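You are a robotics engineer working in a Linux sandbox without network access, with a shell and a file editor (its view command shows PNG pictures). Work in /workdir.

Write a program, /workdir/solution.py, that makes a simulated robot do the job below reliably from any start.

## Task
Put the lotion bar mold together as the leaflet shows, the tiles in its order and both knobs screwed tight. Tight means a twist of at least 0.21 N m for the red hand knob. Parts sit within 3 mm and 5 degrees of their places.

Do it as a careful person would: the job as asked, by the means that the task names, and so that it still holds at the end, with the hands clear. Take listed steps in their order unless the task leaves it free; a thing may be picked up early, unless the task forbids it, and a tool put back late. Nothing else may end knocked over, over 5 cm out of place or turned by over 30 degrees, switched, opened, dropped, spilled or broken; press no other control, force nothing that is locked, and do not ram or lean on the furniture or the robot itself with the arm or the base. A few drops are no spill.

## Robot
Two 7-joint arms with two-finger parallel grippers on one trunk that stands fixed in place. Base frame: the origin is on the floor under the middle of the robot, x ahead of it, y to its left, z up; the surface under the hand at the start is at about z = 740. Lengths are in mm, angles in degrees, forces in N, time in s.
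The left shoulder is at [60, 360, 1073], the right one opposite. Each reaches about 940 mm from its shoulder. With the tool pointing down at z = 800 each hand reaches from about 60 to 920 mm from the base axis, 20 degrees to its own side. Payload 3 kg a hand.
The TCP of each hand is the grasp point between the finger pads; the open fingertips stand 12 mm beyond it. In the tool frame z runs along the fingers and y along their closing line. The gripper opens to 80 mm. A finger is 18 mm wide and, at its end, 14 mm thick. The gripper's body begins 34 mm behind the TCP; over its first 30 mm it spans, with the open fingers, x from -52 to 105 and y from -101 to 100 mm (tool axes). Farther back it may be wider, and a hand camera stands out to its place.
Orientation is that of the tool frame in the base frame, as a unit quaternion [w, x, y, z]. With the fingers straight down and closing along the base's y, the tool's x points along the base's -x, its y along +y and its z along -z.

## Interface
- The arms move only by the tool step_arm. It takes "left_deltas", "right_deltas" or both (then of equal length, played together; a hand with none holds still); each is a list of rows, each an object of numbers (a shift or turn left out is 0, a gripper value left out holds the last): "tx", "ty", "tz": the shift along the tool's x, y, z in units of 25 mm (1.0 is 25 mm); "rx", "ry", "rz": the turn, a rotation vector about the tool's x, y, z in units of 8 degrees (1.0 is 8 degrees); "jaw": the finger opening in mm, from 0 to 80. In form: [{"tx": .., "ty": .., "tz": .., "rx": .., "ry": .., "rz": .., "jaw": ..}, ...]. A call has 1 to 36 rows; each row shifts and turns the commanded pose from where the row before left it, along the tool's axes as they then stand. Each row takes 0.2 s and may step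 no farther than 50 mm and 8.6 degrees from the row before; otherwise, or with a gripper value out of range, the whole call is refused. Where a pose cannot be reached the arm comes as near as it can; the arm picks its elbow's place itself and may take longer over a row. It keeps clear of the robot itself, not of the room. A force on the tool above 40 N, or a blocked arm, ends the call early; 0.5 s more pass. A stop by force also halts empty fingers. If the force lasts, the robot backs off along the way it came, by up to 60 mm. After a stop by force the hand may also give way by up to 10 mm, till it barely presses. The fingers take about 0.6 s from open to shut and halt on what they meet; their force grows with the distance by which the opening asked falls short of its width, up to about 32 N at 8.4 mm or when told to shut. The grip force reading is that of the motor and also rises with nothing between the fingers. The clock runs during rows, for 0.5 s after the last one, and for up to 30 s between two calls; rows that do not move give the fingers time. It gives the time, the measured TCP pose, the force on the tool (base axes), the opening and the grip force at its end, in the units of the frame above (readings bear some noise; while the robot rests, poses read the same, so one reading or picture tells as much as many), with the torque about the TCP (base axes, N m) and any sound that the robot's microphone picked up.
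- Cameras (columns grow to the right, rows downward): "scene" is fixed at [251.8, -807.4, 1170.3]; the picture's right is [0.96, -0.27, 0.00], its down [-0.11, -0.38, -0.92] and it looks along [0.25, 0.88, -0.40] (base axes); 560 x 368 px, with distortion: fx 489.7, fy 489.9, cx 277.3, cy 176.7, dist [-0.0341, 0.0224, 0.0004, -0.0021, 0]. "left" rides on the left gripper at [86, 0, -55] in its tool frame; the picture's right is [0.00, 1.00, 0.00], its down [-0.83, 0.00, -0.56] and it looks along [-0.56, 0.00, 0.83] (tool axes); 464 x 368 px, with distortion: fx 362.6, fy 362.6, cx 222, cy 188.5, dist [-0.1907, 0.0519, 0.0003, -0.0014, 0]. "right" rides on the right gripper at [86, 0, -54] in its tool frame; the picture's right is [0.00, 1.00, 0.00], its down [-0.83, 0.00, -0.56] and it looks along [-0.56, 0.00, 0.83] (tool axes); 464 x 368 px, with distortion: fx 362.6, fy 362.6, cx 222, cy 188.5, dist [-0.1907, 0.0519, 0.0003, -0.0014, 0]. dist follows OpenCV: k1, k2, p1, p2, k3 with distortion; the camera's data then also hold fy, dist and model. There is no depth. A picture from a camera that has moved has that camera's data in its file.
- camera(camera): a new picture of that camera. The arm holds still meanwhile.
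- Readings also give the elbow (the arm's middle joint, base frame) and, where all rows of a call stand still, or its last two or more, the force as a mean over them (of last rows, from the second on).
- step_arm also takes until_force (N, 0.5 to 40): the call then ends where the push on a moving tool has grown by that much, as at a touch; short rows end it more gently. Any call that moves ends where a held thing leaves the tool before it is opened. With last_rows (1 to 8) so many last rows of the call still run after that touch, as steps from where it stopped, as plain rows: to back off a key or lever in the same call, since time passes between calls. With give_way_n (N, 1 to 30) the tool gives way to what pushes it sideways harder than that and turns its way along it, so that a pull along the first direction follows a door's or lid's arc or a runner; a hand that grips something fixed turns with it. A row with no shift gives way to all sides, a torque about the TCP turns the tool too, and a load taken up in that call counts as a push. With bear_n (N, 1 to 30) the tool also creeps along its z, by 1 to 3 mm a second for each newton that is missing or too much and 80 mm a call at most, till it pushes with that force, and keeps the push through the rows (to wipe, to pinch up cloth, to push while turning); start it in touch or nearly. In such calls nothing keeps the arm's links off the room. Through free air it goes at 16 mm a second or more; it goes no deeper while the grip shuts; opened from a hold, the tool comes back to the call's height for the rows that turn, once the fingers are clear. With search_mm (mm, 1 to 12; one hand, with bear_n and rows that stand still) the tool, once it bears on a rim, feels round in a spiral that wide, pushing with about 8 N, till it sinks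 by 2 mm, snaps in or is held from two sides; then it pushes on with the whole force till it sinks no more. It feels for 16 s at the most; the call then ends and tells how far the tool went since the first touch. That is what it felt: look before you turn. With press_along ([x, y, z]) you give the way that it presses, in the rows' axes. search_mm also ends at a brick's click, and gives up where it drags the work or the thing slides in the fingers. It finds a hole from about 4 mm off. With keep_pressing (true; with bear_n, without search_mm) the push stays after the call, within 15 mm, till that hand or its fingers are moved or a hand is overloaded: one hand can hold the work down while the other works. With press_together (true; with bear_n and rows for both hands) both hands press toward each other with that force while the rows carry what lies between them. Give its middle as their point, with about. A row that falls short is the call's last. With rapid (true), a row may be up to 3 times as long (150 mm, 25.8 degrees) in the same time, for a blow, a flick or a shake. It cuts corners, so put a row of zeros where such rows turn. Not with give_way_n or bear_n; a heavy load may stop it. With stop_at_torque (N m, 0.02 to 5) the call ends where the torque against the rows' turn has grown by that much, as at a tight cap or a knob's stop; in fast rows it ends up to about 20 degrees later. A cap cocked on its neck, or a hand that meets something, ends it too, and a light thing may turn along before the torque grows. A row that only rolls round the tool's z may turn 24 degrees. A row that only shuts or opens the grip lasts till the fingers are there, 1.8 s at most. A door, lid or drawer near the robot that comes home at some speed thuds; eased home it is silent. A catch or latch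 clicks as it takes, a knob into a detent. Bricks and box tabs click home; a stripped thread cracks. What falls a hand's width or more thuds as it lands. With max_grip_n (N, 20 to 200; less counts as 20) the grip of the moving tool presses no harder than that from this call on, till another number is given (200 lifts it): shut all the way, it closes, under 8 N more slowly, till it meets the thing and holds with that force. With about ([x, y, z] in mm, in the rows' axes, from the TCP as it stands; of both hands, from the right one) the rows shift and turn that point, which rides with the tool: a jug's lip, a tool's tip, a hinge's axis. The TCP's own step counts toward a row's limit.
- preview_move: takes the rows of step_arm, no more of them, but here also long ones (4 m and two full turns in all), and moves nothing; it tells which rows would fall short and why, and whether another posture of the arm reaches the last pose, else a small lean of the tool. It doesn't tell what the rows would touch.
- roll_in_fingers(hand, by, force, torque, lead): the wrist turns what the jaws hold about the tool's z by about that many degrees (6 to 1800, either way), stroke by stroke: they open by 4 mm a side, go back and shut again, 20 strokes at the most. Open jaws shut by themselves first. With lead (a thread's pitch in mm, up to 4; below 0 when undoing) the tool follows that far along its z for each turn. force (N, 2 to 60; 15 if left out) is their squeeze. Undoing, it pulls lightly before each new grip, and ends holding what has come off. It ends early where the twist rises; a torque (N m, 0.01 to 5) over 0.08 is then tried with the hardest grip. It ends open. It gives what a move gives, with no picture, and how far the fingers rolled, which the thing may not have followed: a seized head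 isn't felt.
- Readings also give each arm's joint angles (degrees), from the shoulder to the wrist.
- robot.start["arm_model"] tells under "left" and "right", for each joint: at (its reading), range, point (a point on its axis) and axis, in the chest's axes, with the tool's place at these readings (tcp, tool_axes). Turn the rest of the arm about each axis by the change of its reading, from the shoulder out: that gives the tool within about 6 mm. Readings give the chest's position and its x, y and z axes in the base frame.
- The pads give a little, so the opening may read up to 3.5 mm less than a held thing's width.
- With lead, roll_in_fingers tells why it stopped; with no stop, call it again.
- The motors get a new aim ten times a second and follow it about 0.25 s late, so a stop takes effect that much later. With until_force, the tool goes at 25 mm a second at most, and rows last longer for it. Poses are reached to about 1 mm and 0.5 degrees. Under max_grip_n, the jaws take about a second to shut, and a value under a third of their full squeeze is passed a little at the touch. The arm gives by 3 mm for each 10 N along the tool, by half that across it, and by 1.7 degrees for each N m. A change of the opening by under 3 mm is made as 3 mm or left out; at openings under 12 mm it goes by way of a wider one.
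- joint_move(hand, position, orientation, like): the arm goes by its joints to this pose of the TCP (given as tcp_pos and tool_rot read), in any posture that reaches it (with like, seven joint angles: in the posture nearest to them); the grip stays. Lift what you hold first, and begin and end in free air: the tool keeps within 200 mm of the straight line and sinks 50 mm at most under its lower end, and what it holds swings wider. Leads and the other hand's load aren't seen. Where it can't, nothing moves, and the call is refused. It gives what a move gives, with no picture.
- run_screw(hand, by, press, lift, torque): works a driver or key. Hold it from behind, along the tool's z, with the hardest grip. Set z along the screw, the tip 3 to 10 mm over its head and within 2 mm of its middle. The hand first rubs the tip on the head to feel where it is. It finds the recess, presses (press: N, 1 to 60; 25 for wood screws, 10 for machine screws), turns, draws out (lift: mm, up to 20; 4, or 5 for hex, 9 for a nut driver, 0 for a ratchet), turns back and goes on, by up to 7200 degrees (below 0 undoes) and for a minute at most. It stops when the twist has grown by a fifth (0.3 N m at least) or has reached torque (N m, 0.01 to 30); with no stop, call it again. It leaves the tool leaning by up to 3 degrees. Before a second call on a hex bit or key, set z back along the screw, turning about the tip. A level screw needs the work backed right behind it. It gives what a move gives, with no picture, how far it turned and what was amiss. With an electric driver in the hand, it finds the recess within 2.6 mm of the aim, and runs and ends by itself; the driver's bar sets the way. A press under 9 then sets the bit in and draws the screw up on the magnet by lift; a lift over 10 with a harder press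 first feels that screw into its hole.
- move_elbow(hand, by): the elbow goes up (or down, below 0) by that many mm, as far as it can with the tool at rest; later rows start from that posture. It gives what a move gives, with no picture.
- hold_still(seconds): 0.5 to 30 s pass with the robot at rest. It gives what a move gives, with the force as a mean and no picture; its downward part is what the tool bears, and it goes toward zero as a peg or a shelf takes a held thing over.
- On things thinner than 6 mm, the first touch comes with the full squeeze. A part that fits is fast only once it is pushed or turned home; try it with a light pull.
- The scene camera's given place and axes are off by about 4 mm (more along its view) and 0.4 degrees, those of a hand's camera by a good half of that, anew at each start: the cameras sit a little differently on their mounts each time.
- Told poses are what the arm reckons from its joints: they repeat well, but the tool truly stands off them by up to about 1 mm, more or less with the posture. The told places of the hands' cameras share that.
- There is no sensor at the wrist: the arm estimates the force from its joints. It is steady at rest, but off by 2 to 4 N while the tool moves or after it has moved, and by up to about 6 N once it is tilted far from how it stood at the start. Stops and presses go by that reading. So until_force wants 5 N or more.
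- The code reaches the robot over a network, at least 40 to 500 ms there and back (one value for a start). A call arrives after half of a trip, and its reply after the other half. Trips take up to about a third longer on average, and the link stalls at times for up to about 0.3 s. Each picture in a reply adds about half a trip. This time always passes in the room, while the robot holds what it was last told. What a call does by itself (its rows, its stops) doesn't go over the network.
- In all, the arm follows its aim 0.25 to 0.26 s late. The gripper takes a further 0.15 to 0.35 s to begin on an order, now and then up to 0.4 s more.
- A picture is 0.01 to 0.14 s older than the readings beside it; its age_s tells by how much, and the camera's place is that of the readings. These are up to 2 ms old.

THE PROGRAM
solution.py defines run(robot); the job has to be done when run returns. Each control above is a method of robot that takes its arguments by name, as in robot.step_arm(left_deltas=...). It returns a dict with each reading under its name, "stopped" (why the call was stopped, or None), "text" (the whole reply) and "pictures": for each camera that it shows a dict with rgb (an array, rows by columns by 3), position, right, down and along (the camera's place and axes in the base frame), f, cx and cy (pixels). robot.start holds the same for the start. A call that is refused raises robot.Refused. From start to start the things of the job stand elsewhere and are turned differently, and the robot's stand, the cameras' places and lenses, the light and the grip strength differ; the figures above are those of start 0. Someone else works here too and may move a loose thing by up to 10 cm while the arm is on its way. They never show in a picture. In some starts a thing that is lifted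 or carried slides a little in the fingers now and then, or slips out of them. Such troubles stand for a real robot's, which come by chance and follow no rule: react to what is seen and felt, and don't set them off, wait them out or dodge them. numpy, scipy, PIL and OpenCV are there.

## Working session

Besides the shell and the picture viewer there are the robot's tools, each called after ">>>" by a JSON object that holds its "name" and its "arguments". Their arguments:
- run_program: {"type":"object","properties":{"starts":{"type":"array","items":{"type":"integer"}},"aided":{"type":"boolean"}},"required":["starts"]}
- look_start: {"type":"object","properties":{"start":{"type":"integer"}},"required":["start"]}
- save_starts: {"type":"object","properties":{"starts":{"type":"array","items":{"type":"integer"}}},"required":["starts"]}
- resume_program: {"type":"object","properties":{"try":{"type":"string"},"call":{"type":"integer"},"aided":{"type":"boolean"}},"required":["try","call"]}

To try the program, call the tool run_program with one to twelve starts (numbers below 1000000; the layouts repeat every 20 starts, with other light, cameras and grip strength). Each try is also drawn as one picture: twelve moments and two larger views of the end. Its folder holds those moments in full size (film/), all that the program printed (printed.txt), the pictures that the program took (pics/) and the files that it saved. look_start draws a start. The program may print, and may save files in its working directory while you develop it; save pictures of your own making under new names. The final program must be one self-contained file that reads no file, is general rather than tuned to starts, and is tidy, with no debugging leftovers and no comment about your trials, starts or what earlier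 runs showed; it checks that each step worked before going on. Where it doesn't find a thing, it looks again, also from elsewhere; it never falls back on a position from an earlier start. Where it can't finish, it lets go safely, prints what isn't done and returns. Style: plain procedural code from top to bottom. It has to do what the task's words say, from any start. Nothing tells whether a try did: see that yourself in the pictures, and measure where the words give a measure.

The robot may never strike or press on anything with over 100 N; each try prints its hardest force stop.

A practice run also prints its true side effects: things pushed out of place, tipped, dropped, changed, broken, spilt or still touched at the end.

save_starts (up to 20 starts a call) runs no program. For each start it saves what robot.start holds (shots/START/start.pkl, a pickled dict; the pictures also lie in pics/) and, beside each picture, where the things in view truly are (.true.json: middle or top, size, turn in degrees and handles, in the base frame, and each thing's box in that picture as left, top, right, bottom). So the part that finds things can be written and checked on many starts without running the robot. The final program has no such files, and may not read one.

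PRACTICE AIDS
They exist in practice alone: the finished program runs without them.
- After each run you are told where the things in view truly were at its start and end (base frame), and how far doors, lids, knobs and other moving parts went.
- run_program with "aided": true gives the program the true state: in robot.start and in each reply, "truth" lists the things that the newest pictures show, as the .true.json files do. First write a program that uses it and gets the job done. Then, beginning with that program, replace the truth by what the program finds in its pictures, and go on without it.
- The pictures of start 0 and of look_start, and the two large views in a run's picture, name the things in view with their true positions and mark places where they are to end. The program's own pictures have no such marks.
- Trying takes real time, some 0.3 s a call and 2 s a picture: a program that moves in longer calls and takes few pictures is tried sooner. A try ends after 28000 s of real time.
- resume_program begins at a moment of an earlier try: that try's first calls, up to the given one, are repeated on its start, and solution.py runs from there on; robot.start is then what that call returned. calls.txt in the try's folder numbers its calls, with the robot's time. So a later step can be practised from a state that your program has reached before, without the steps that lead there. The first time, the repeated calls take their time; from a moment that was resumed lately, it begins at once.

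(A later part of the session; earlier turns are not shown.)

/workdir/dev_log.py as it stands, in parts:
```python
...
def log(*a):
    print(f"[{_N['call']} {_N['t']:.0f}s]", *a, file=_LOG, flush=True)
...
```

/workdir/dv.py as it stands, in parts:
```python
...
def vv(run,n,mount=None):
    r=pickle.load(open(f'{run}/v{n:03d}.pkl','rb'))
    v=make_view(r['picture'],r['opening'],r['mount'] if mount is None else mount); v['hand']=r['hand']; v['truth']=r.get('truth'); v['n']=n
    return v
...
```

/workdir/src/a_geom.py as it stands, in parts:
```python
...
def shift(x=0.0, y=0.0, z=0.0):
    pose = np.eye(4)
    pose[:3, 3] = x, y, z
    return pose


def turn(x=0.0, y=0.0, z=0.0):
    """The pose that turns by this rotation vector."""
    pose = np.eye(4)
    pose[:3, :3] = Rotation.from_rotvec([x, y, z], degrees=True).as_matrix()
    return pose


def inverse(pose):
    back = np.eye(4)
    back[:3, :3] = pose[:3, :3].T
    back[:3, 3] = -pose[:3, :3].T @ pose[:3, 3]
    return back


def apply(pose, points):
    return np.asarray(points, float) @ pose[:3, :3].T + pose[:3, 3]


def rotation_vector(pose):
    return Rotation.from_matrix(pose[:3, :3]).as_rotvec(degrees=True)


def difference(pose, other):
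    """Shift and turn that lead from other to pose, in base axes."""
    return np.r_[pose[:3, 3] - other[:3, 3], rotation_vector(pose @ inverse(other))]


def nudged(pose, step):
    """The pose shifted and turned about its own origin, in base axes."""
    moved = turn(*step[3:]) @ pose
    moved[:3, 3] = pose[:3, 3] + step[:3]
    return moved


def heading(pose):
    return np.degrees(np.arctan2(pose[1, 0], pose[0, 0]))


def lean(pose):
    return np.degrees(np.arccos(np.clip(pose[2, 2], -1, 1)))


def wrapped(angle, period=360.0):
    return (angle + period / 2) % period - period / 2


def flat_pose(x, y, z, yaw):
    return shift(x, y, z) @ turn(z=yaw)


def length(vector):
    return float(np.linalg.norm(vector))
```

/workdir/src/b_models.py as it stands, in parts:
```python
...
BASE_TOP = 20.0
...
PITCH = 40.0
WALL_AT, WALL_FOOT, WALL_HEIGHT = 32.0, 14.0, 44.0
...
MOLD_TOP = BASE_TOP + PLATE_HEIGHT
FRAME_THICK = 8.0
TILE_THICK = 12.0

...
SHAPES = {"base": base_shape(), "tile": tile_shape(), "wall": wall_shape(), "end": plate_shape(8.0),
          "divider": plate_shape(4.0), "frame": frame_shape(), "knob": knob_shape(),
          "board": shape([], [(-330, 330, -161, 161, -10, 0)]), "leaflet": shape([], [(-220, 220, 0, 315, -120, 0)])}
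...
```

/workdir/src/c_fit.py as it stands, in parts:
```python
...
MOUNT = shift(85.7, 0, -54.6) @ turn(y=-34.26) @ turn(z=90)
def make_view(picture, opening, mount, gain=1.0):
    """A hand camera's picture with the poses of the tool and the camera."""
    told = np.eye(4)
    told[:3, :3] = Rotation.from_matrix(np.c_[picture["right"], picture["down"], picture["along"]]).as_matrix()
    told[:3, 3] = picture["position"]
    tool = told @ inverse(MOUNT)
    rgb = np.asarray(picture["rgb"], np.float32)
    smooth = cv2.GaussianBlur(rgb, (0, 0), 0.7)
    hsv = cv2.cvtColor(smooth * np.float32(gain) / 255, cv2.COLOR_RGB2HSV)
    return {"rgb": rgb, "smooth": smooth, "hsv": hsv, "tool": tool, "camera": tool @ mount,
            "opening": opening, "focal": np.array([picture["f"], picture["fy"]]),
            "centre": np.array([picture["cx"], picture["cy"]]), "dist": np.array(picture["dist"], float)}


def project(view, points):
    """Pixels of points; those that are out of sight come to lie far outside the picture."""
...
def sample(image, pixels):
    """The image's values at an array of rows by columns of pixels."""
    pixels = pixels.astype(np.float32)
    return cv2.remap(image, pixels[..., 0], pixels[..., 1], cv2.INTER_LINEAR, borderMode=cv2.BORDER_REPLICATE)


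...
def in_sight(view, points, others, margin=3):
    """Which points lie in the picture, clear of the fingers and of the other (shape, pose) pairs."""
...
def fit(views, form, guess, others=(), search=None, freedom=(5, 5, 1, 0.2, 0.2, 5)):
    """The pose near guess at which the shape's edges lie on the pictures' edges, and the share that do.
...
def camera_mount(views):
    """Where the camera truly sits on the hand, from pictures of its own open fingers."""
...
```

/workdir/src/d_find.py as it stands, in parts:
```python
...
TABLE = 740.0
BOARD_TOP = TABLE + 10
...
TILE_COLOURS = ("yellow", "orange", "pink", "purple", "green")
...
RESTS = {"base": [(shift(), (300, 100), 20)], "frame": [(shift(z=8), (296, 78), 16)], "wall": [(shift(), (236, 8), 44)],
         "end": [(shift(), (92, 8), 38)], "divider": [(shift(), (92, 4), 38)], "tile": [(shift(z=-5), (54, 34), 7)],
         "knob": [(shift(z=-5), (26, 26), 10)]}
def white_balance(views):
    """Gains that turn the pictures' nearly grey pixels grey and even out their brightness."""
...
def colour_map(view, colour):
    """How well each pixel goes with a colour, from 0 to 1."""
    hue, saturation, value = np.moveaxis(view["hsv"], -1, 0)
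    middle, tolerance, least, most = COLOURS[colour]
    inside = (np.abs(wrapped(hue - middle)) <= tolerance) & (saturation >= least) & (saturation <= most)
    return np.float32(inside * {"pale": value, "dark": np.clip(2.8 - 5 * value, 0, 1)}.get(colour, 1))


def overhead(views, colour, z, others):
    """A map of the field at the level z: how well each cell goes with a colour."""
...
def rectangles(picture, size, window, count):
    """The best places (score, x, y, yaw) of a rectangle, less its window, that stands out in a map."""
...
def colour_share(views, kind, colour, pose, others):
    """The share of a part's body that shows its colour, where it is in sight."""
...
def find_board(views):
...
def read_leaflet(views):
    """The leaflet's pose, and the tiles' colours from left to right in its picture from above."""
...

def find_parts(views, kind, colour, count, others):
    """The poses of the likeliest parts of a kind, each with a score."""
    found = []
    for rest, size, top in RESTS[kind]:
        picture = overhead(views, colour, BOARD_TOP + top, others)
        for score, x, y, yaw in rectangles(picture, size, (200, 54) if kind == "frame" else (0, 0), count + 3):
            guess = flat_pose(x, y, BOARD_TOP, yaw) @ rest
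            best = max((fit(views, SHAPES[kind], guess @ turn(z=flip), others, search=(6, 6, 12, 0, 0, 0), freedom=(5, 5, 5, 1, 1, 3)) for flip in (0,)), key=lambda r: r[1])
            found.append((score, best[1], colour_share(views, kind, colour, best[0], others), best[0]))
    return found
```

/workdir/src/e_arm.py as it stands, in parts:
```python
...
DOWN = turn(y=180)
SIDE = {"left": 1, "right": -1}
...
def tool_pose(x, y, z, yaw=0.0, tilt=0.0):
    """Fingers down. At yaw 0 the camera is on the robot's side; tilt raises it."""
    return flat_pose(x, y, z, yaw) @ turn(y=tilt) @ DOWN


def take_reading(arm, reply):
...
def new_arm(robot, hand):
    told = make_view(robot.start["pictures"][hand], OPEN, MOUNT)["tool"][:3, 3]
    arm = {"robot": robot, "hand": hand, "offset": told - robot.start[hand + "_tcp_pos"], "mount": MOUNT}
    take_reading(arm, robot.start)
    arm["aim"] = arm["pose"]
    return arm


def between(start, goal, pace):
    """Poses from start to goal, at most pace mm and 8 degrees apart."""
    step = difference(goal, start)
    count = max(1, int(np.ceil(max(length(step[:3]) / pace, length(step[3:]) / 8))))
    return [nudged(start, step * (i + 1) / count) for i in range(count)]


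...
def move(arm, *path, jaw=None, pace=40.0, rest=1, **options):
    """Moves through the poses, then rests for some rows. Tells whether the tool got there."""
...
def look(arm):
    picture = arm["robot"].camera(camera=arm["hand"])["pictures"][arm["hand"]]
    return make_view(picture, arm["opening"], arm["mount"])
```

```bash
cd /workdir && python3 - <<'E'
s=open('/workdir/src/d_find.py').read()
s=s[:s.index('def find_parts')]
s+='''def find_parts(views, kind, colour, count, others):
    """The poses of up to count parts of a kind, the likeliest first."""
    found = []
    for rest, size, top in RESTS[kind]:
        picture = overhead(views, colour, BOARD_TOP + top, others)
        for score, x, y, yaw in rectangles(picture, size, (200, 54) if kind == "frame" else (0, 0), count + 3):
            pose, share = fit(views, SHAPES[kind], flat_pose(x, y, BOARD_TOP, yaw) @ rest, others,
                              search=(6, 6, 12, 0, 0, 0), freedom=(5, 5, 5, 1, 1, 3))
            if kind in ("tile", "knob"):
                likely = score > 0.55 or (score > 0.35 and share > 0.55)
            else:
                likely = share > 0.48
            if likely and colour_share(views, kind, colour, pose, others) > 0.6:
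                found.append((score * share, pose))
    return [pose for _, pose in sorted(found, key=lambda pair: -pair[0])[:count]]


'''
open('/workdir/src/d_find.py','w').write(s)
s=open('/workdir/src/e_arm.py').read()
s=s.replace('"mount": MOUNT}','"mount": MOUNT,\n           "gain": 1.0}').replace('arm["opening"], arm["mount"])','arm["opening"], arm["mount"], arm["gain"])')
s=s.replace('''    return make_view(picture, arm["opening"], arm["mount"], arm["gain"])''','''    return make_view(picture, arm["opening"], arm["mount"], arm["gain"])''')
open('/workdir/src/e_arm.py','w').write(s)
s=open('/workdir/src/c_fit.py').read()
s=s.replace('return {"rgb": rgb, "smooth": smooth,','return {"picture": picture, "rgb": rgb, "smooth": smooth,')
open('/workdir/src/c_fit.py','w').write(s)
s=open('/workdir/dv.py').read()
s=s.replace("r['mount'] if mount is None else mount); v['hand']","r['mount'] if mount is None else mount,1.0 if r.get('gain') is None else r['gain']); v['hand']")
open('/workdir/dv.py','w').write(s)
E
cat > src/f_room.py <<'E'
# ---------------------------------------------------------------- reach and room for the hand

TRAVEL = 905.0
REACH = 700.0


def skin(box, spacing):
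    """Points on the faces of a box."""
    axes = [np.linspace(low, high, 2 + int((high - low) // spacing)) for low, high in np.reshape(box, (3, 2))]
    points = np.stack(np.meshgrid(*axes), -1).reshape(-1, 3)
    return points[((points == points.min(0)) | (points == points.max(0))).any(1)]


FINGER = np.vstack([skin((-9, 9, 0, 14.5, -6, FINGERTIP), 3)]
                   + [skin((-10, 10, 6, 16 + 0.66 * (-6 - z), z, z + 1), 4) for z in (-10, -14, -18, -22, -28)])
PALM = np.vstack([skin((-22, 22, -101, 101, -70, -34), 7), skin((-53, -22, -40, 40, -70, -44), 7),
                  skin((22, 112, -25, 25, -70, -50), 7), skin((-60, 112, -101, 101, -130, -70), 20),
                  skin((-60, 60, -60, 60, -260, -130), 20)])


def hand_points(opening):
    finger = FINGER + (0, opening / 2, 0)
    return np.vstack([finger, finger * (1, -1, 1), PALM])


def room(points, others):
    """The least distance, up to 30 mm, from points to the table and the other (shape, pose) pairs."""
    least = min(30.0, points[:, 2].min() - TABLE)
    for form, pose in others:
        local, boxes = apply(inverse(pose), points), form["boxes"]
        near = local[((local > boxes[:, :, 0].min(0) - 30) & (local < boxes[:, :, 1].max(0) + 30)).all(1), None]
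        if len(near):
            out = np.maximum(boxes[:, :, 0] - near, near - boxes[:, :, 1])
            least = min(least, (np.linalg.norm(np.maximum(out, 0), axis=2) + np.minimum(out.max(2), 0)).min())
    return least


def wrist_turn(hand, tool):
    """How far the wrist is turned from the middle of its range."""
    out = tool[:3, 3] - (60, 360 * SIDE[hand], 0)
    yaw = np.degrees(np.arctan2(-tool[0, 1], tool[1, 1]) - np.arctan2(out[1], out[0]))
    return wrapped(yaw + 45 * SIDE[hand])


def strain(hand, tool):
    """0 for a pose well within the arm's reach, 1 at its limit."""
    way = tool[:3, 3] - 207 * tool[:3, 2] - (60, 360 * SIDE[hand], 1073)
    along = way @ tool[:3, 2]
    stretch = np.hypot(along, length(way - along * tool[:3, 2]) - 88)
    return max(0.0, (stretch - REACH) / 60 + 1, (abs(wrist_turn(hand, tool)) - 90) / 60)


def raised(pose, z):
    return shift(z=max(0.0, z - pose[2, 3])) @ pose


def route(job, arm, goal):
    """Poses that lead to goal above the parts, clear of the leaflet and within the wrist's range."""
    first, last = raised(arm["aim"], TRAVEL), raised(goal, TRAVEL)
    turns = [wrist_turn(arm["hand"], pose) for pose in (first, last)]
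    middle = nudged(first, difference(last, first) / 2)
    if abs(turns[1] - turns[0]) > 120:
        middle = tool_pose(*middle[:3, 3])
        middle = nudged(middle, np.r_[np.zeros(5), np.mean(turns) - wrist_turn(arm["hand"], middle)])
    leaflet = obstacles([thing for thing in job["things"] if thing["kind"] == "leaflet"])
    ways = [[middle], *([shift(-back) @ pose for pose in (first, middle, last)] for back in (60, 120, 180))]

    def space(way):
        legs = zip([first] + way, way + [last])
        return min(room(apply(pose, PALM[::5]), leaflet) for a, b in legs for pose in between(a, b, 40))

    return [first] + next((way for way in ways if space(way) > 25), max(ways, key=space)) + [last, goal]


def obstacles(things, *but):
    return [(SHAPES[thing["kind"]], thing["pose"]) for thing in things if not any(thing is one for one in but)]


def park(job, arm):
    rest = tool_pose(380, 440 * SIDE[arm["hand"]], 1080)
    if length(difference(arm["pose"], rest)[:3]) > 20:
        move(arm, *route(job, arm, rest), rest=0)


def travel(job, arm, goal, **options):
    """Takes the other arm out of the way, and this one to goal."""
    for other in job["arms"]:
        if other is not arm:
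            park(job, other)
    return move(arm, *route(job, arm, goal), **options)


E
sed -i 's/^TILE_THICK = 12.0/TILE_THICK = 12.0\nFINGERTIP = 12.0/' src/b_models.py
cat > x_first.py <<'E'
STOCK = (("base", "wood", 1), ("frame", "dark", 1), ("wall", "pale", 2), ("end", "teal", 2), ("divider", "pale", 4),
         ("knob", "red", 2), *(("tile", colour, 1) for colour in TILE_COLOURS))
THICK = {"tile": 54, "wall": 8, "end": 8, "divider": 4, "frame": 78, "knob": 29}
ENTRY = {"tile": 5, "wall": 6, "end": 38, "divider": 38, "frame": 21, "knob": 13}

def survey(job):
    views = []
    for arm, ys in zip(job["arms"], ((420, 160, 130, 380), (-240, 20, 50, -200))):
        own = []
        for y, (x, z, tilt) in zip(ys, ((530, 1110, 28), (530, 1110, 28), (560, 1060, 5), (560, 1060, 5))):
            travel(job, arm, tool_pose(x, y, z, 0, tilt)); own.append(look(arm))
        arm["mount"], arm["gain"] = camera_mount(own), white_balance(own)
        views += [make_view(v["picture"], v["opening"], arm["mount"], arm["gain"]) for v in own]
    leaflet, job["order"] = read_leaflet(views)
    job["things"] += [{"kind": "leaflet", "pose": leaflet}, {"kind": "board", "pose": find_board(views)}]
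    for kind, colour, count in STOCK:
        others = obstacles([t for t in job["things"] if t["kind"] in ("leaflet", "base", "wall")])
        for pose in find_parts(views, kind, colour, count, others):
            job["things"].append({"kind": kind, "colour": colour, "pose": pose, "seat": None})
            log("found", kind, colour, pose[:3, 3], heading(pose))
    base = job["base"] = next(t for t in job["things"] if t["kind"] == "base")
    def red(side):
        pts = apply(base["pose"], [(x, side * 46, 20) for x in range(-90, 91, 10)])
        return sum((sample(colour_map(v, "red"), project(v, pts)[None])[0] * in_sight(v, pts, ())).sum() for v in views)
    if red(1) > red(-1): base["pose"] = base["pose"] @ turn(z=180)

def measure_base(job, arm):
    base = job["base"]; views = []
    s = SIDE[arm["hand"]]; c = base["pose"][:3, 3]
    for yaw, off in ((-90 * s, (0, 70 * s)), (-45 * s, (-50, -10 * s)), (0, (-60, -50 * s))):
        travel(job, arm, tool_pose(c[0] + off[0], c[1] + off[1], 880, yaw)); views.append(look(arm))
    pose, share = fit(views, SHAPES["base"], base["pose"], obstacles(job["things"], base), search=(4, 4, 4, 0, 0, 1), freedom=(5, 5, 5, .3, .3, 3))
    log("base", arm["hand"], difference(pose, base["pose"]), share, pose[:3, 3], lean(pose))
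    arm["base"] = base["pose"] = pose

def grips(kind):
    if kind == "tile":
        return [(abs(o) / 6 + abs(t) / 8, tool_pose(0, o, 14.5, yaw, t)) for yaw in (90, -90) for o in (0, -6, 6) for t in (0, -8, 8, 16)]
    if kind == "knob":
        return [(0, tool_pose(0, 0, 15, yaw, 0)) for yaw in range(0, 360, 60)]
    offs = (-16, 16) if kind == "end" else (0,)
    z = {"wall": 37, "end": 33, "divider": 32, "frame": 6}[kind]
    return [(abs(t) / 8, tool_pose(o, 0, z, yaw, t)) for yaw in (0, 180) for o in offs for t in (0, -8, 8)]

def best_grip(job, arm, part, seat):
    others = obstacles(job["things"], part)
    opening = min(80, THICK[part["kind"]] + 12)
    best = (np.inf,)
    for cost, grip in grips(part["kind"]):
        for flip in (range(0, 360, 60) if part["kind"] == "knob" else (0, 180)):
            goal = job["base"]["pose"] @ seat @ turn(z=flip)
            st = [strain(arm["hand"], p @ grip) for p in (part["pose"], goal)]
            c = cost + 3 * sum(s * s for s in st) + sum(abs(wrist_turn(arm["hand"], p @ grip)) for p in (part["pose"], goal)) / 90
            if max(st) > 1 or c > best[0]: continue
            rm = [room(apply(p @ grip, hand_points(o)), others) for p, o in ((part["pose"], opening), (goal, min(80, THICK[part["kind"]] + 5)))]
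            c += sum(max(0, 4 - r) ** 2 / 2 for r in rm)
            if c < best[0]: best = (c, grip, seat @ turn(z=flip), rm, st)
    return best

def put(job, parts, seat):
    options = [(best_grip(job, arm, part, seat), arm, part) for arm in job["arms"] for part in parts if part["seat"] is None]
    (cost, grip, seat, rm, st), arm, part = min(options, key=lambda o: o[0][0] + (o[1]["hand"] == "right"))
    kind, form = part["kind"], SHAPES[part["kind"]]
    log("PUT", kind, part["colour"], arm["hand"], "cost", round(cost, 1), "room", np.array(rm), "strain", np.array(st), "grip", grip[:3, 3], round(180 - lean(grip)))
    if "base" not in arm: measure_base(job, arm)
    others = obstacles(job["things"], part)
    travel(job, arm, shift(z=70) @ part["pose"] @ grip, jaw=80)
    views = [look(arm)]
    tries = [part["pose"] @ turn(z=a) for a in ((0, 20, 40) if kind == "knob" else (0,))]
    pose, share = max((fit(views, form, g, others, search=(4, 4, 5, 0, 0, 3), freedom=(5, 5, 5, 10 if kind == "tile" else 1, 10 if kind == "tile" else 1, 10)) for g in tries), key=lambda r: r[1])
    log(" pre1", difference(pose, part["pose"]), round(share, 2), pose[:3, 3], round(lean(pose), 1))
    opening = min(80, THICK[kind] + 12)
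    move(arm, shift(z=25) @ pose @ grip, jaw=opening, rest=3)
    views.append(look(arm))
    pose2, share = fit(views[1:], form, pose, others, search=(2, 2, 2, 0, 0, 0), freedom=(2, 2, 2, 1, 1, 2))
    log(" pre2", difference(pose2, pose), round(share, 2))
    part["pose"] = pose = pose2
    if not move(arm, pose @ grip, pace=5, until_force=8):
        log("BLOCKED"); look(arm); move(arm, shift(z=40) @ arm["aim"]); return False
    v = look(arm)
    pose2, share = fit([v], form, pose, others, freedom=(2, 2, 2, 1, 1, 2))
    log(" at", difference(pose2, pose), round(share, 2), "inhand err", difference(inverse(v["tool"]) @ pose2, inverse(grip)))
    move(arm, jaw=0, rest=4)
    move(arm, shift(z=30) @ arm["aim"], pace=10)
    v = look(arm)
    pose2, share = fit([v], form, v["tool"] @ inverse(grip), others, search=(2, 2, 2, 0, 0, 0), freedom=(2, 2, 2, 1, 1, 2))
    held = inverse(v["tool"]) @ pose2
    log(" lifted", difference(held, inverse(grip)), round(share, 2))
    base = job["base"]; base["pose"] = arm["base"]
    goal = base["pose"] @ seat
    ok = travel(job, arm, shift(z=ENTRY[kind] + 8) @ goal @ inverse(held))
    v = look(arm)
    pose2, share = fit([v], form, v["tool"] @ held, others, search=(2, 2, 2, 0, 0, 0), freedom=(2, 2, 2, 1, 1, 2))
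    log(" hover held", difference(inverse(v["tool"]) @ pose2, held), round(share, 2), "w", arm["opening"])
    if arm["opening"] < THICK[kind] - 3.8 or share < 0.3 or not ok:
        log("LOST"); 
        move(arm, raised(arm["aim"], 1000)); look(arm)
        travel(job, arm, tool_pose(560, 150, 1080, 0, 20)); look(arm)
        return False
    held = inverse(v["tool"]) @ pose2; part["pose"] = pose2
    b2, share = fit([v], SHAPES["base"], base["pose"], obstacles(job["things"], base), search=(2, 2, 0, 0, 0, 0), freedom=(2, 2, .3, .1, .1, .5))
    log(" hover base", difference(b2, base["pose"]), round(share, 2))
    for t in job["things"]:
        if t["kind"] == "wall" and t["seat"] is not None:
            w2, share = fit([v], SHAPES["wall"], b2 @ t["seat"], obstacles(job["things"], t), freedom=(1, 1, .3, 2, .1, .3))
            l = inverse(b2 @ t["seat"]) @ w2
            log("   wall", np.r_[l[:3, 3], rotation_vector(l)], round(share, 2))
    goal = b2 @ seat @ inverse(held)
    move(arm, shift(z=ENTRY[kind] + 3) @ goal, pace=5)
    move(arm, shift(z=-3) @ goal, pace=3, until_force=8, rest=0)
    move(arm, rest=2)
    log(" DOWN", kind, "off", difference(arm["pose"], goal), "F", arm["force"])
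    v = look(arm)
    if kind == "knob":
        for i in range(6):
            z0 = arm["pose"][2, 3]
            r = arm["robot"].roll_in_fingers(hand=arm["hand"], by=1800, lead=1.25, torque=0.33)
            take_reading(arm, r); arm["aim"] = arm["pose"]
            log("  roll", difference(arm["pose"], goal), arm["opening"], [k for k in r if not k.startswith(("left", "right"))])
            look(arm)
            if r["stopped"] or z0 - arm["pose"][2, 3] < 1: break
    move(arm, jaw=min(80, THICK[kind] + 8), rest=3)
    move(arm, shift(z=35) @ arm["aim"], pace=10)
    v = look(arm)
    pose2, share = fit([v], form, b2 @ seat, others, search=(2, 2, 4, 0, 0, 0), freedom=(2, 2, 3, 2, 2, 2))
    log(" placed", difference(pose2, b2 @ seat), round(share, 2))
    part["seat"], part["pose"] = seat, b2 @ seat
    return True

def run(robot):
    job = {"arms": [new_arm(robot, h) for h in SIDE], "things": []}
    survey(job)
    def of(kind, colour=None): return [t for t in job["things"] if t["kind"] == kind and colour in (None, t["colour"])]
    steps = [(of("tile", c), flat_pose(PITCH * (i - 2), 0, BASE_TOP, 90)) for i, c in enumerate(job["order"])]
    steps += [(of("wall"), shift(0, v, WALL_FOOT)) for v in (32, -32)]
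    steps += [(of("end"), flat_pose(u, 0, BASE_TOP, 90)) for u in (102, -102)]
    steps += [(of("divider"), flat_pose(u, 0, BASE_TOP, 90)) for u in (60, 20, -20, -60)]
    steps += [(of("frame"), shift(z=MOLD_TOP))]
    steps += [(of("knob"), shift(u, 0, MOLD_TOP + FRAME_THICK)) for u in (133, -133)]
    for parts, seat in steps:
        if not put(job, parts, seat): break
    for arm in job["arms"]: park(job, arm)
E
./build.sh dev_log.py x_first.py; python3 -c "import solution"
```

```text
(no output)
```

>>> {"name": "run_program", "arguments": {"starts": [0,2]}}

```text
start 0: the program ran to its end; ended at 301 s after 198 calls; force stops 1, the hardest at 60 N; side effects: mold cross0 is still touched; pressed on wallx+ with the arm or base; picture: runs/010_start0/film.png
truly, at the start (base frame, mm): mold base middle [511.0, -60.0, 790.0], turned -90.0 degrees; honeycomb tile middle [510.0, 135.0, 756.0], turned -55.0 degrees; flower tile middle [526.0, 323.0, 746.0], turned 97.0 degrees; leaf tile middle [626.0, 127.0, 756.0], turned -95.0 degrees; star tile middle [447.0, 291.0, 752.0], turned 144.0 degrees; stripe tile middle [614.0, 329.0, 746.0], turned -102.0 degrees; long mold wall middle [373.0, -60.0, 772.0], turned -90.0 degrees; long mold wall middle [419.0, -60.0, 772.0], turned -90.0 degrees; mold end middle [621.0, -305.0, 769.0], turned 0.0 degrees; mold divider middle [578.0, -305.0, 769.0], turned 0.0 degrees; mold divider middle [535.0, -305.0, 769.0], turned 0.0 degrees; mold divider middle [492.0, -305.0, 769.0], turned 0.0 degrees; mold divider middle [449.0, -305.0, 769.0], turned 0.0 degrees; mold end middle [406.0, -305.0, 769.0], turned 0.0 degrees; clamp frame middle [625.0, -60.0, 766.0], turned -90.0 degrees; red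 hand knob middle [436.0, 150.0, 760.0], turned -90.0 degrees
truly, at the end (base frame, mm): mold base middle [511.0, -60.0, 790.0], turned -90.0 degrees; honeycomb tile middle [511.0, 20.0, 776.0], turned -90.0 degrees; flower tile middle [511.0, -20.0, 776.0], turned 90.0 degrees; leaf tile middle [511.0, -59.0, 776.0], turned -90.0 degrees; star tile middle [511.0, -99.0, 776.0], turned 90.0 degrees; stripe tile middle [511.0, -139.0, 776.0], turned -90.0 degrees; long mold wall middle [479.0, -59.0, 786.0], turned -90.0 degrees; long mold wall middle [543.0, -60.0, 786.0], turned -90.0 degrees; mold end middle [492.0, -103.0, 965.0], turned -82.0 degrees; mold divider middle [578.0, -305.0, 769.0], turned 0.0 degrees; mold divider middle [535.0, -305.0, 769.0], turned 0.0 degrees; mold divider middle [492.0, -305.0, 769.0], turned 0.0 degrees; mold divider middle [449.0, -305.0, 769.0], turned 0.0 degrees; mold end middle [511.0, -162.0, 789.0], turned -90.0 degrees; clamp frame middle [625.0, -60.0, 766.0], turned -90.0 degrees; red hand knob middle [436.0, 150.0, 760.0], turned -90.0 degrees

start 2: the program ran to its end; ended at 69 s after 33 calls; force stops 0; side effects: none; picture: runs/010_start2/film.png
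truly, at the start (base frame, mm): mold base middle [561.0, 90.0, 790.0], turned -90.0 degrees; honeycomb tile middle [568.0, 282.0, 756.0], turned 6.0 degrees; flower tile middle [594.0, 366.0, 756.0], turned 137.0 degrees; leaf tile middle [695.0, 293.0, 756.0], turned 93.0 degrees; star tile middle [618.0, 471.0, 746.0], turned 120.0 degrees; stripe tile middle [501.0, 365.0, 756.0], turned -18.0 degrees; long mold wall middle [423.0, 90.0, 772.0], turned -90.0 degrees; long mold wall middle [469.0, 90.0, 772.0], turned -90.0 degrees; mold end middle [671.0, -155.0, 769.0], turned 0.0 degrees; mold divider middle [628.0, -155.0, 769.0], turned 0.0 degrees; mold divider middle [585.0, -155.0, 769.0], turned 0.0 degrees; mold divider middle [542.0, -155.0, 769.0], turned 0.0 degrees; mold divider middle [499.0, -155.0, 769.0], turned 0.0 degrees; mold end middle [456.0, -155.0, 769.0], turned 0.0 degrees; clamp frame middle [675.0, 90.0, 766.0], turned -90.0 degrees; red hand knob middle [504.0, 275.0, 760.0], turned -54.0 degrees
truly, at the end (base frame, mm): mold base middle [560.0, 90.0, 790.0], turned -90.0 degrees; honeycomb tile middle [568.0, 282.0, 756.0], turned 6.0 degrees; flower tile middle [594.0, 366.0, 756.0], turned 137.0 degrees; leaf tile middle [695.0, 293.0, 756.0], turned 93.0 degrees; star tile middle [618.0, 471.0, 746.0], turned 120.0 degrees; stripe tile middle [501.0, 365.0, 756.0], turned -18.0 degrees; long mold wall middle [423.0, 90.0, 772.0], turned -90.0 degrees; long mold wall middle [469.0, 90.0, 772.0], turned -90.0 degrees; mold end middle [671.0, -155.0, 769.0], turned 0.0 degrees; mold divider middle [628.0, -155.0, 769.0], turned 0.0 degrees; mold divider middle [585.0, -155.0, 769.0], turned 0.0 degrees; mold divider middle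 [542.0, -155.0, 769.0], turned 0.0 degrees; mold divider middle [499.0, -155.0, 769.0], turned 0.0 degrees; mold end middle [456.0, -155.0, 769.0], turned 0.0 degrees; clamp frame middle [675.0, 90.0, 766.0], turned -90.0 degrees; red hand knob middle [504.0, 275.0, 760.0], turned -54.0 degrees
```

```bash
cd /workdir && grep -v -e ' look ' -e found runs/010_start0/log.txt | grep -v ' move .*{}' | cut -c1-190 | sed -n '1,32p'; echo ...; grep -v -e ' look ' -e found -e ' move ' runs/010_start0/log.txt | cut -c1-170 | tail -62; echo; tail -22 runs/010_start2/log.txt | grep -v ' look ' | cut -c1-190
```

```text
[1 2s]  move r [ 380. -440. 1080.] miss [-0.74 -0.06  0.    0.   -0.11  0.  ] F [0.1 1.5 0.3] w 79.9 {'rest': 0} 
[10 17s]  move l [ 380.  440. 1080.] miss [ 0.26  0.04 -1.26  0.11 -0.34  0.  ] F [-0.3  0.2  0.9] w 79.9 {'rest': 0} 
[18 28s] PUT tile yellow left cost 16.6 room [-1.32  2.5 ] strain [0. 0.] grip [ 0.   6.  14.5] 0
[19 45s]  move r [ 380. -440. 1080.] miss [ 0.36 -0.36 -0.4   0.   -0.23  0.  ] F [ 0.5  0.4 -0.9] w 79.9 {'rest': 0} 
[25 55s] base left [-1.86  1.01 -1.1  -0.07 -0.01  0.07] 0.9963427377220481 [510.75 -59.03 750.16] 0.4549819990808873
[26 59s]  move l [507.3 140.8 830.9] miss [ 0.99  0.45 -0.65  0.    0.03 -0.12] F [-0.2 -0.3  0.6] w 79.9 {'jaw': 80} 
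[27 59s]  pre1 [-1.43 -0.42  3.65 -0.16  0.41 -0.01] 1.0 [509.31 135.43 750.06] 0.2
[28 61s]  move l [505.9 140.4 789.6] miss [-0.28 -0.47 -0.71 -0.18  0.18 -0.12] F [-0.2  0.4  0. ] w 66.0 {'jaw': 66, 'rest': 3} 
[29 61s]  pre2 [-0.07 -0.07 -0.25 -0.17 -0.1  -0.21] 1.0
[30 63s]  move l [505.9 140.4 764.3] miss [ 0.2  -0.85 -0.34 -0.23 -0.12  0.1 ] F [ 0.  -0.1  0.8] w 66.0 {'pace': 5, 'until_force': 8} 
[31 63s]  at [-0.02 -0.01  0.31  0.03 -0.19  0.12] 1.0 inhand err [ 0.55  0.34 -0.23 -0.05  0.15 -0.08]
[32 65s]  move l [506.  140.  764.1] miss [ 0.2  -0.43 -0.07 -0.11 -0.06  0.05] F [-0.1 -0.1  0.8] w 53.8 {'jaw': 0, 'rest': 4} 
[33 67s]  move l [506.1 139.8 794.1] miss [ 0.5   0.49  0.26 -0.06 -0.03  0.02] F [ 0.5  0.  -0.3] w 53.8 {'pace': 10} 
[34 67s]  lifted [ 0.22 -0.11 -0.99  0.08  0.01 -0.11] 1.0
[36 70s]  hover held [ 0.04  0.16  0.17 -0.15 -0.35  0.2 ] 1.0 w 53.8
[36 70s]  hover base [-0.25 -0.42 -0.23 -0.05  0.    0.09] 1.0
[37 72s]  move l [509.8  26.2 791.8] miss [ 0.43 -0.61  0.76  0.3   0.28 -0.17] F [-0.2  0.2  0.4] w 53.8 {'pace': 5} 
[38 74s]   reply step_arm {'until_force': 8} stopped in row 4 (left hand): the force on the tool changed by as much as was asked; the commanded pose now lies on the row's line, as far along 
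[38 74s]  move l [509.8  26.2 780.8] miss [ 0.53 -0.41  3.86  0.3   0.28 -0.17] F [0.2 1.  2.1] w 53.8 {'pace': 3, 'until_force': 8, 'rest': 0} NOT
[39 75s]  move l [510.4  25.7 784.6] miss [0. 0. 0. 0. 0. 0.] F [0.2 0.7 1.6] w 53.8 {'rest': 2} 
[39 75s]  DOWN tile off [ 0.53 -0.41  0.86  0.3   0.28 -0.17] F [0.2 0.7 1.6]
[41 77s]  move l [510.4  25.7 784.6] miss [-0.1   0.    0.   -0.08 -0.57 -0.  ] F [-0.5  1.   1.5] w 61.7 {'jaw': 62, 'rest': 3} 
[42 78s]  move l [510.3  25.7 819.6] miss [-0.35  0.7  -0.2  -0.04 -0.28 -0.  ] F [0.  0.2 0.2] w 61.7 {'pace': 10} 
[43 78s]  placed [ 0.06  0.24 -0.38 -0.41  0.62 -0.16] 0.99
[43 78s] PUT tile purple left cost 2.1 room [2.96 2.5 ] strain [0. 0.] grip [ 0.   0.  14.5] 0
[44 82s]  move l [525.4 323.8 825.3] miss [-0.52  0.87 -1.16 -0.24  0.3   0.17] F [-0.2 -0.6  0.8] w 79.9 {'jaw': 80} 
[45 82s]  pre1 [-0.42 -1.3  -1.47 -0.58  0.48  0.15] 0.98 [525.04 322.57 739.33] 0.3
[46 84s]  move l [525.1 322.6 778.8] miss [-0.12  0.12 -0.38 -0.24  0.02 -0.14] F [-0.3  0.   0.4] w 65.7 {'jaw': 66, 'rest': 3} 
[47 84s]  pre2 [-0.08  0.45  0.34  0.31 -0.18  0.07] 0.9
[48 86s]  move l [525.  323.  754.2] miss [-0.2  -0.35 -0.22  0.04 -0.   -0.21] F [0.3 0.2 0.8] w 65.7 {'pace': 5, 'until_force': 8} 
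[49 86s]  at [-0.01  0.05  0.22  0.14 -0.33 -0.2 ] 0.66 inhand err [ 0.37  0.47 -0.55 -0.23  0.04 -0.01]
[50 88s]  move l [524.9 322.8 754.1] miss [-0.2  -0.08 -0.21 -0.07  0.07  0.38] F [0.2 0.5 0.9] w 53.8 {'jaw': 0, 'rest': 4} 
...
[90 143s]  hover base [-0.73 -0.   -0.12  0.    0.    0.06] 0.99
[92 146s]   reply step_arm {'until_force': 8} stopped in row 3 (left hand): the force on the tool changed by as much as was asked; the commanded pose now lies on the row'
[93 147s]  DOWN tile off [ 0.16  0.61  6.04 -0.02  0.1  -0.28] F [0.1 1.2 0.3]
[97 150s]  placed [ 0.79 -0.67 -0.43 -0.72  0.35 -0.28] 0.96
[97 150s] PUT tile orange left cost 4.4 room [2.79 2.  ] strain [0. 0.] grip [ 0.  -6.  14.5] 0
[99 155s]  pre1 [ 0.16 -1.46 -1.64 -0.94  0.45  0.16] 1.0 [612.9  328.4  739.18] 0.4
[101 157s]  pre2 [-0.05  0.27  0.15  0.19 -0.07 -0.25] 0.84
[103 159s]  at [-0.37 -0.17  0.12  0.03  0.04 -0.03] 0.69 inhand err [ 0.16 -0.41 -0.65  0.04  0.17  0.12]
[106 163s]  lifted [-0.93  0.   -0.31  0.03 -0.13 -0.12] 0.92
[108 168s]  hover held [-1.57  0.55  1.63 -0.02 -0.96 -0.18] 0.91 w 53.8
[108 168s]  hover base [-0.45 -0.   -0.07  0.    0.    0.05] 1.0
[110 171s]   reply step_arm {'until_force': 8} stopped in row 4 (left hand): the force on the tool changed by as much as was asked; the commanded pose now lies on the row
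[111 172s]  DOWN tile off [ 0.78  0.06  2.96 -0.03 -0.13 -0.07] F [-0.1 -0.5  0.6]
[115 176s]  placed [-0.01  0.53  2.26 -0.4   0.03  0.22] 0.5
[115 176s] PUT wall pale left cost 0.1 room [12.39  7.11] strain [0. 0.] grip [ 0.  0. 37.] 0
[117 179s]  pre1 [-1.14 -0.18  0.68  0.05  0.02 -0.18] 0.91 [419.09 -60.27 749.32] 0.5
[119 181s]  pre2 [-0.37  0.59  0.1   0.3   0.07  0.01] 0.92
[121 183s]  at [-0.29 -0.81 -0.   -0.52  0.04 -0.2 ] 0.88 inhand err [-0.55  0.44  0.62  0.15 -0.42  0.15]
[124 187s]  lifted [ 1.01  0.05  0.53  0.05  0.58 -0.17] 0.99
[126 190s]  hover held [ 0.35 -0.07 -0.03  0.03  0.27  0.01] 1.0 w 7.6
[126 190s]  hover base [-0.17  0.   -0.2  -0.   -0.01  0.1 ] 0.9
[129 194s]  DOWN wall off [ 0.4   0.17 -0.28  0.46 -0.2   0.08] F [-0.9  1.   4.2]
[133 198s]  placed [-0.1   0.55 -0.32  0.41  0.66 -0.04] 0.93
[133 198s] PUT wall pale left cost 0.1 room [24.13  7.11] strain [0. 0.] grip [ 0.  0. 37.] 0
[135 202s]  pre1 [-1.04  0.14  0.1   0.07  0.03 -0.25] 0.92 [372.81 -59.88 749.32] 0.3
[137 204s]  pre2 [-0.31 -0.4  -0.02 -0.01  0.07 -0.01] 0.97
[139 206s]  at [-0.16 -0.45  0.11 -0.42  0.08  0.01] 0.88 inhand err [-0.78 -0.26 -0.38  0.02 -0.28 -0.29]
[142 210s]  lifted [ 0.52 -0.   -0.73  0.01  0.55 -0.13] 0.99
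[144 213s]  hover held [ 0.49  0.   -0.07  0.06  0.34 -0.08] 1.0 w 7.9
[144 213s]  hover base [-0.22 -0.   -0.01  0.   -0.    0.09] 0.98
[144 213s]    wall [ 0.82 -0.15 -0.1  -0.3   0.   -0.  ] 0.52
[146 217s]   reply step_arm {'until_force': 8} stopped in row 5 (left hand): the force on the tool changed by as much as was asked; the commanded pose now lies on the row
[147 218s]  DOWN wall off [ 0.26 -0.33  0.12  0.11  0.02 -0.12] F [-0.5 -0.1  1. ]
[151 222s]  placed [-0.07 -0.23 -0.16  0.28  0.53 -0.1 ] 0.92
[151 222s] PUT end teal left cost 3.4 room [11.8  2. ] strain [0.27 0.  ] grip [16.  0. 33.] 0
[153 225s]  pre1 [-1.63  1.32  0.15 -0.07 -0.29  0.26] 1.0 [ 405.74 -304.58  748.75] 0.3
[155 228s]  pre2 [-0.05 -0.08 -0.42  0.25 -0.19 -0.05] 1.0
[157 230s]  at [ 0.19  0.85  0.65  0.12 -0.07  0.12] 1.0 inhand err [ 1.2   0.45 -1.   -0.09  0.36 -0.35]
[160 234s]  lifted [ 0.01  0.24 -0.9   0.02  0.25 -0.3 ] 1.0
[162 238s]  hover held [ 0.41 -0.08 -0.44 -0.18 -0.06  0.09] 1.0 w 7.6
[162 238s]  hover base [-0.02 -0.2   0.   -0.    0.   -0.  ] 1.0
[162 238s]    wall [ 0.3  -0.17  0.03 -0.3   0.    0.06] 0.68
[162 238s]    wall [-0.59  0.05 -0.07  0.29 -0.01 -0.02] 0.79
[165 245s]  DOWN end off [ 0.37 -0.37  0.1  -0.18  0.02 -0.18] F [-1.4  1.   4.9]
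[169 249s]  placed [ 0.12 -0.08 -0.02 -0.22  0.71 -0.24] 0.96
[169 249s] PUT end teal right cost 3.3 room [11.41  2.69] strain [0. 0.] grip [-16.   0.  33.] 8
[170 255s]   reply step_arm {} stopped in row 16 (left hand): the arm was blocked (forearm on something outside); the commanded pose is now the measured one | left joints
[173 261s]   reply step_arm {} stopped in row 3 (left hand): the arm was blocked (forearm on something outside); the commanded pose is now the measured one | left joints 
[176 267s]   reply step_arm {} stopped in row 3 (left hand): the arm was blocked; the commanded pose is now the measured one | left joints allow a turn about the tool's z
[178 268s] base right [ 0.94 -0.89  1.54 -0.18  0.33 -0.1 ] 0.850597609561753 [511.69 -59.92 751.7 ] 0.11125276717400215
[179 271s]   reply step_arm {} stopped in row 3 (left hand): the arm was blocked (forearm on something outside); the commanded pose is now the measured one | left hand ou
[181 275s]  pre1 [-1.69  0.55  0.82  0.09  0.89 -0.19] 0.99 [ 621.92 -304.8   750.45] 0.8
[183 277s]  pre2 [-0.34 -0.36  0.47 -0.13  0.37  0.07] 0.96
[185 279s]  at [-0.02 -0.46  0.16 -0.28 -0.16 -0.08] 1.0 inhand err [ 1.28  0.15 -0.18 -0.16  0.42  0.16]
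[188 283s]  lifted [ 0.58 -0.14 -0.88 -0.04  0.08  0.1 ] 0.99
[189 285s]   reply step_arm {} stopped in row 3 (left hand): the arm was blocked; the commanded pose is now the measured one | left hand out of reach, approached as far a
[191 291s]  hover held [ 0.03  0.03 -0.05  0.13 -0.01 -0.17] 0.97 w 7.3
[191 291s] LOST
[192 293s]   reply step_arm {} stopped in row 4 (right hand): the force on the tool passed its limit at 60 N (the readings are from after the stop) (hand on the other arm
[194 295s]   reply step_arm {} stopped in row 2 (left hand): the arm was blocked (forearm on something outside); the commanded pose is now the measured one | left joints 
[197 300s]   reply step_arm {} stopped in row 2 (left hand): the arm was blocked (forearm on something outside); the commanded pose is now the measured one | left joints 
[198 301s]   reply step_arm {} stopped in row 6 (left hand): the arm was blocked (forearm on something outside); the commanded pose is now the measured one | right joints

[18 30s] found tile green [695.45 291.71 749.88] 2.5756597987673815
[18 30s] PUT tile yellow left cost 55.1 room [-6.21  2.5 ] strain [0. 0.] grip [ 0.  -6.  14.5] 0
[19 46s]  move r [ 380. -440. 1080.] miss [ 0.81 -0.97  0.72 -0.23  0.23  0.34] F [0.5 0.8 0.5] w 80.1 {'rest': 0} 
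[20 50s]  move l [560.9 159.3 880. ] miss [ 1.05 -0.06 -0.36  0.    0.    0.32] F [ 0.5  1.5 -3. ] w 80.1 {} 
[22 53s]  move l [510.9  79.3 880. ] miss [ 0.75  0.64  0.84  0.11 -0.04 -0.03] F [-3.4  1.5 -2.8] w 80.1 {} 
[24 56s]  move l [500.9  39.3 880. ] miss [ 0.55 -0.06  0.04  0.23 -0.23  0.11] F [-0.6  1.2 -1.7] w 80.1 {} 
[25 56s] base left [-0.34  0.61 -2.11 -0.15  0.45 -0.08] 0.9875324675324675 [560.57  89.88 750.3 ] 0.12568160584546692
[26 60s]  move l [574.2 281.3 834.7] miss [ 0.39  0.25 -0.59 -0.12 -0.08 -0.14] F [-2.5  1.2 -1.2] w 80.1 {'jaw': 80} 
[27 60s]  pre1 [-0.61  1.3   0.16  0.05  0.8  -0.11] 0.95 [567.81 281.87 750.31] 0.3
[28 62s]  move l [573.8 282.5 789.8] miss [ 1.39 -0.53  1.43 -0.2  -0.19  0.2 ] F [ 0.1 -0.3  1.5] w 66.1 {'jaw': 66, 'rest': 3} 
[29 62s]  pre2 [-0.02  0.33 -0.39  0.03 -0.15  0.11] 1.0
[30 64s]   reply step_arm {'until_force': 8} stopped in row 4 (left hand): the force on the tool changed by as much as was asked; the commanded pose now lies on the row's line, as far along 
[30 64s]  move l [573.7 282.9 764.4] miss [ 1.55 -0.26 17.5  -0.36  0.41  0.32] F [-0.1  0.1 -1.2] w 66.1 {'pace': 5, 'until_force': 8} NOT
[30 64s] BLOCKED
[32 66s]  move l [575.3 282.6 821.9] miss [-2.2  -0.5   0.5   0.23 -0.1  -0.23] F [-0.3  1.7 -2.1] w 66.1 {} 
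[33 69s]  move l [ 380.  440. 1080.] miss [-1.54 -1.19 -0.36  0.23 -0.46 -0.46] F [-1.1  0.2 -2.5] w 66.1 {'rest': 0} 
```

```bash
cd /workdir && grep -e reply runs/010_start0/log.txt | sed -n '1p;4p;7,8p' | cut -c1-900; grep -e PUT -e DOWN -e 'hover held' -e placed runs/010_start0/log.txt | head -20 | cut -c1-150; sed -n '/^\[8[89] /,/^\[93 /p;/^\[10[6-9] /p;/^\[11[0-5] /p' runs/010_start0/log.txt | grep -e look -e move | cut -c1-150
```

```text
[38 74s]   reply step_arm {'until_force': 8} stopped in row 4 (left hand): the force on the tool changed by as much as was asked; the commanded pose now lies on the row's line, as far along as the tool got | left joints allow a turn about the tool's z of: [190.0, -210.0] / stopped in row 4 (left hand): the force on the tool changed by as much as was asked; the commanded pose now lies on the row's line, as far along as the tool got
[92 146s]   reply step_arm {'until_force': 8} stopped in row 3 (left hand): the force on the tool changed by as much as was asked; the commanded pose now lies on the row's line, as far along as the tool got | left joints allow a turn about the tool's z of: [200.0, -190.0] / stopped in row 3 (left hand): the force on the tool changed by as much as was asked; the commanded pose now lies on the row's line, as far along as the tool got
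[170 255s]   reply step_arm {} stopped in row 16 (left hand): the arm was blocked (forearm on something outside); the commanded pose is now the measured one | left joints allow a turn about the tool's z of: [10.0, -350.0] / the left forearm leant on something, up to 103 N / hardest press of base, trunk or arm so far: 63 N / stops so far: 1 / stopped in row 16 (left hand): the arm was blocked (forearm on something outside); the commanded pose is now the measured one
[173 261s]   reply step_arm {} stopped in row 3 (left hand): the arm was blocked (forearm on something outside); the commanded pose is now the measured one | left joints allow a turn about the tool's z of: [10.0, -350.0] / the left forearm leant on something, up to 77 N / hardest press of base, trunk or arm so far: 75 N / stops so far: 2 / stopped in row 3 (left hand): the arm was blocked (forearm on something outside); the commanded pose is now the measured one
[18 28s] PUT tile yellow left cost 16.6 room [-1.32  2.5 ] strain [0. 0.] grip [ 0.   6.  14.5] 0
[36 70s]  hover held [ 0.04  0.16  0.17 -0.15 -0.35  0.2 ] 1.0 w 53.8
[39 75s]  DOWN tile off [ 0.53 -0.41  0.86  0.3   0.28 -0.17] F [0.2 0.7 1.6]
[43 78s]  placed [ 0.06  0.24 -0.38 -0.41  0.62 -0.16] 0.99
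[43 78s] PUT tile purple left cost 2.1 room [2.96 2.5 ] strain [0. 0.] grip [ 0.   0.  14.5] 0
[54 95s]  hover held [ 0.72 -0.    0.6  -0.   -0.03 -0.08] 0.38 w 53.1
[57 99s]  DOWN tile off [ 0.1  -0.31  4.74  0.21  0.24 -0.38] F [ 1.3 -0.4  0.3]
[61 102s]  placed [-0.16 -0.22 -0.01 -0.48  0.6  -0.24] 0.97
[61 102s] PUT tile green left cost 7.1 room [0.64 2.5 ] strain [0. 0.] grip [ 0.   0.  14.5] 0
[72 118s]  hover held [ 0.6   0.05 -0.34 -0.01  0.39  0.2 ] 0.91 w 53.8
[75 122s]  DOWN tile off [ 0.23 -0.37  0.78 -0.2  -0.3  -0.17] F [ 2.  -1.7  0.6]
[79 126s]  placed [ 0.01  0.05 -0.68 -0.58  0.37  0.02] 0.98
[79 126s] PUT tile pink left cost 15.3 room [-1.29  2.5 ] strain [0. 0.] grip [ 0.   0.  14.5] 0
[90 143s]  hover held [ 2.65 -0.78  1.44 -0.09 -0.45  0.32] 0.57 w 53.1
[93 147s]  DOWN tile off [ 0.16  0.61  6.04 -0.02  0.1  -0.28] F [0.1 1.2 0.3]
[97 150s]  placed [ 0.79 -0.67 -0.43 -0.72  0.35 -0.28] 0.96
[97 150s] PUT tile orange left cost 4.4 room [2.79 2.  ] strain [0. 0.] grip [ 0.  -6.  14.5] 0
[108 168s]  hover held [-1.57  0.55  1.63 -0.02 -0.96 -0.18] 0.91 w 53.8
[111 172s]  DOWN tile off [ 0.78  0.06  2.96 -0.03 -0.13 -0.07] F [-0.1 -0.5  0.6]
[115 176s]  placed [-0.01  0.53  2.26 -0.4   0.03  0.22] 0.5
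[88 138s]  look 35 tool-read [-0.58  0.05 -0.1   0.07 -0.04  0.05]
[89 143s]  move l [510.5 -98.4 796.9] miss [ 0.17 -0.16 -0.77  0.18  0.11  0.09] F [0.3 0.6 0.3] w 53.1 {} 
[90 143s]  look 36 tool-read [-0.42  0.14  0.16  0.12 -0.06  0.04]
[91 144s]  move l [ 510.6 -101.2  793.2] miss [-0.04  0.21  0.04 -0.27  0.02 -0.28] F [0.3 1.2 0.7] w 53.1 {'pace': 5} 
[92 146s]  move l [ 510.6 -101.2  782.2] miss [ 0.16  0.61  8.94 -0.02  0.1  -0.28] F [0.1 1.3 0.4] w 53.1 {'pace': 3, 'until_force': 8, 'rest': 0} NO
[93 147s]  move l [ 510.8 -100.6  791.1] miss [0.  0.  0.1 0.  0.  0. ] F [0.1 1.2 0.3] w 53.1 {'rest': 2} 
[106 163s]  look 42 tool-read [-0.17 -0.04 -0.47  0.03 -0.03 -0.  ]
[107 168s]  move l [ 510.7 -132.2  797.2] miss [-0.34  0.26 -1.05  0.05 -0.18 -0.12] F [-0.3  0.3  0.5] w 53.8 {} 
[108 168s]  look 43 tool-read [-0.19 -0.18 -0.21  0.06 -0.13 -0.03]
[109 169s]  move l [ 509.8 -130.9  793.9] miss [-0.02 -0.34 -0.04  0.14 -0.13 -0.07] F [ 0.3 -0.4  0.2] w 53.8 {'pace': 5} 
[110 171s]  move l [ 509.8 -130.9  782.9] miss [ 0.78 -0.84  5.96 -0.03 -0.13 -0.07] F [-0.3 -0.1  0.1] w 53.8 {'pace': 3, 'until_force': 8, 'rest': 0
[111 172s]  move l [ 510.6 -131.8  788.8] miss [0.  0.9 0.  0.  0.  0. ] F [-0.1 -0.5  0.6] w 53.8 {'rest': 2} 
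[112 172s]  look 44 tool-read [-0.22  0.26 -0.18  0.02 -0.01 -0.05]
[113 174s]  move l [ 510.6 -131.3  788.8] miss [-0.8   0.75  0.1   0.    0.    0.  ] F [ 0.1 -0.3  0.3] w 61.7 {'jaw': 62, 'rest': 3} 
[114 176s]  move l [ 510.2 -130.9  823.9] miss [-0.1   0.08 -0.65  0.    0.    0.  ] F [-0.9  0.5  0.9] w 61.7 {'pace': 10} 
[115 176s]  look 45 tool-read [-0.62 -0.14  0.12  0.02  0.02 -0.03]
```

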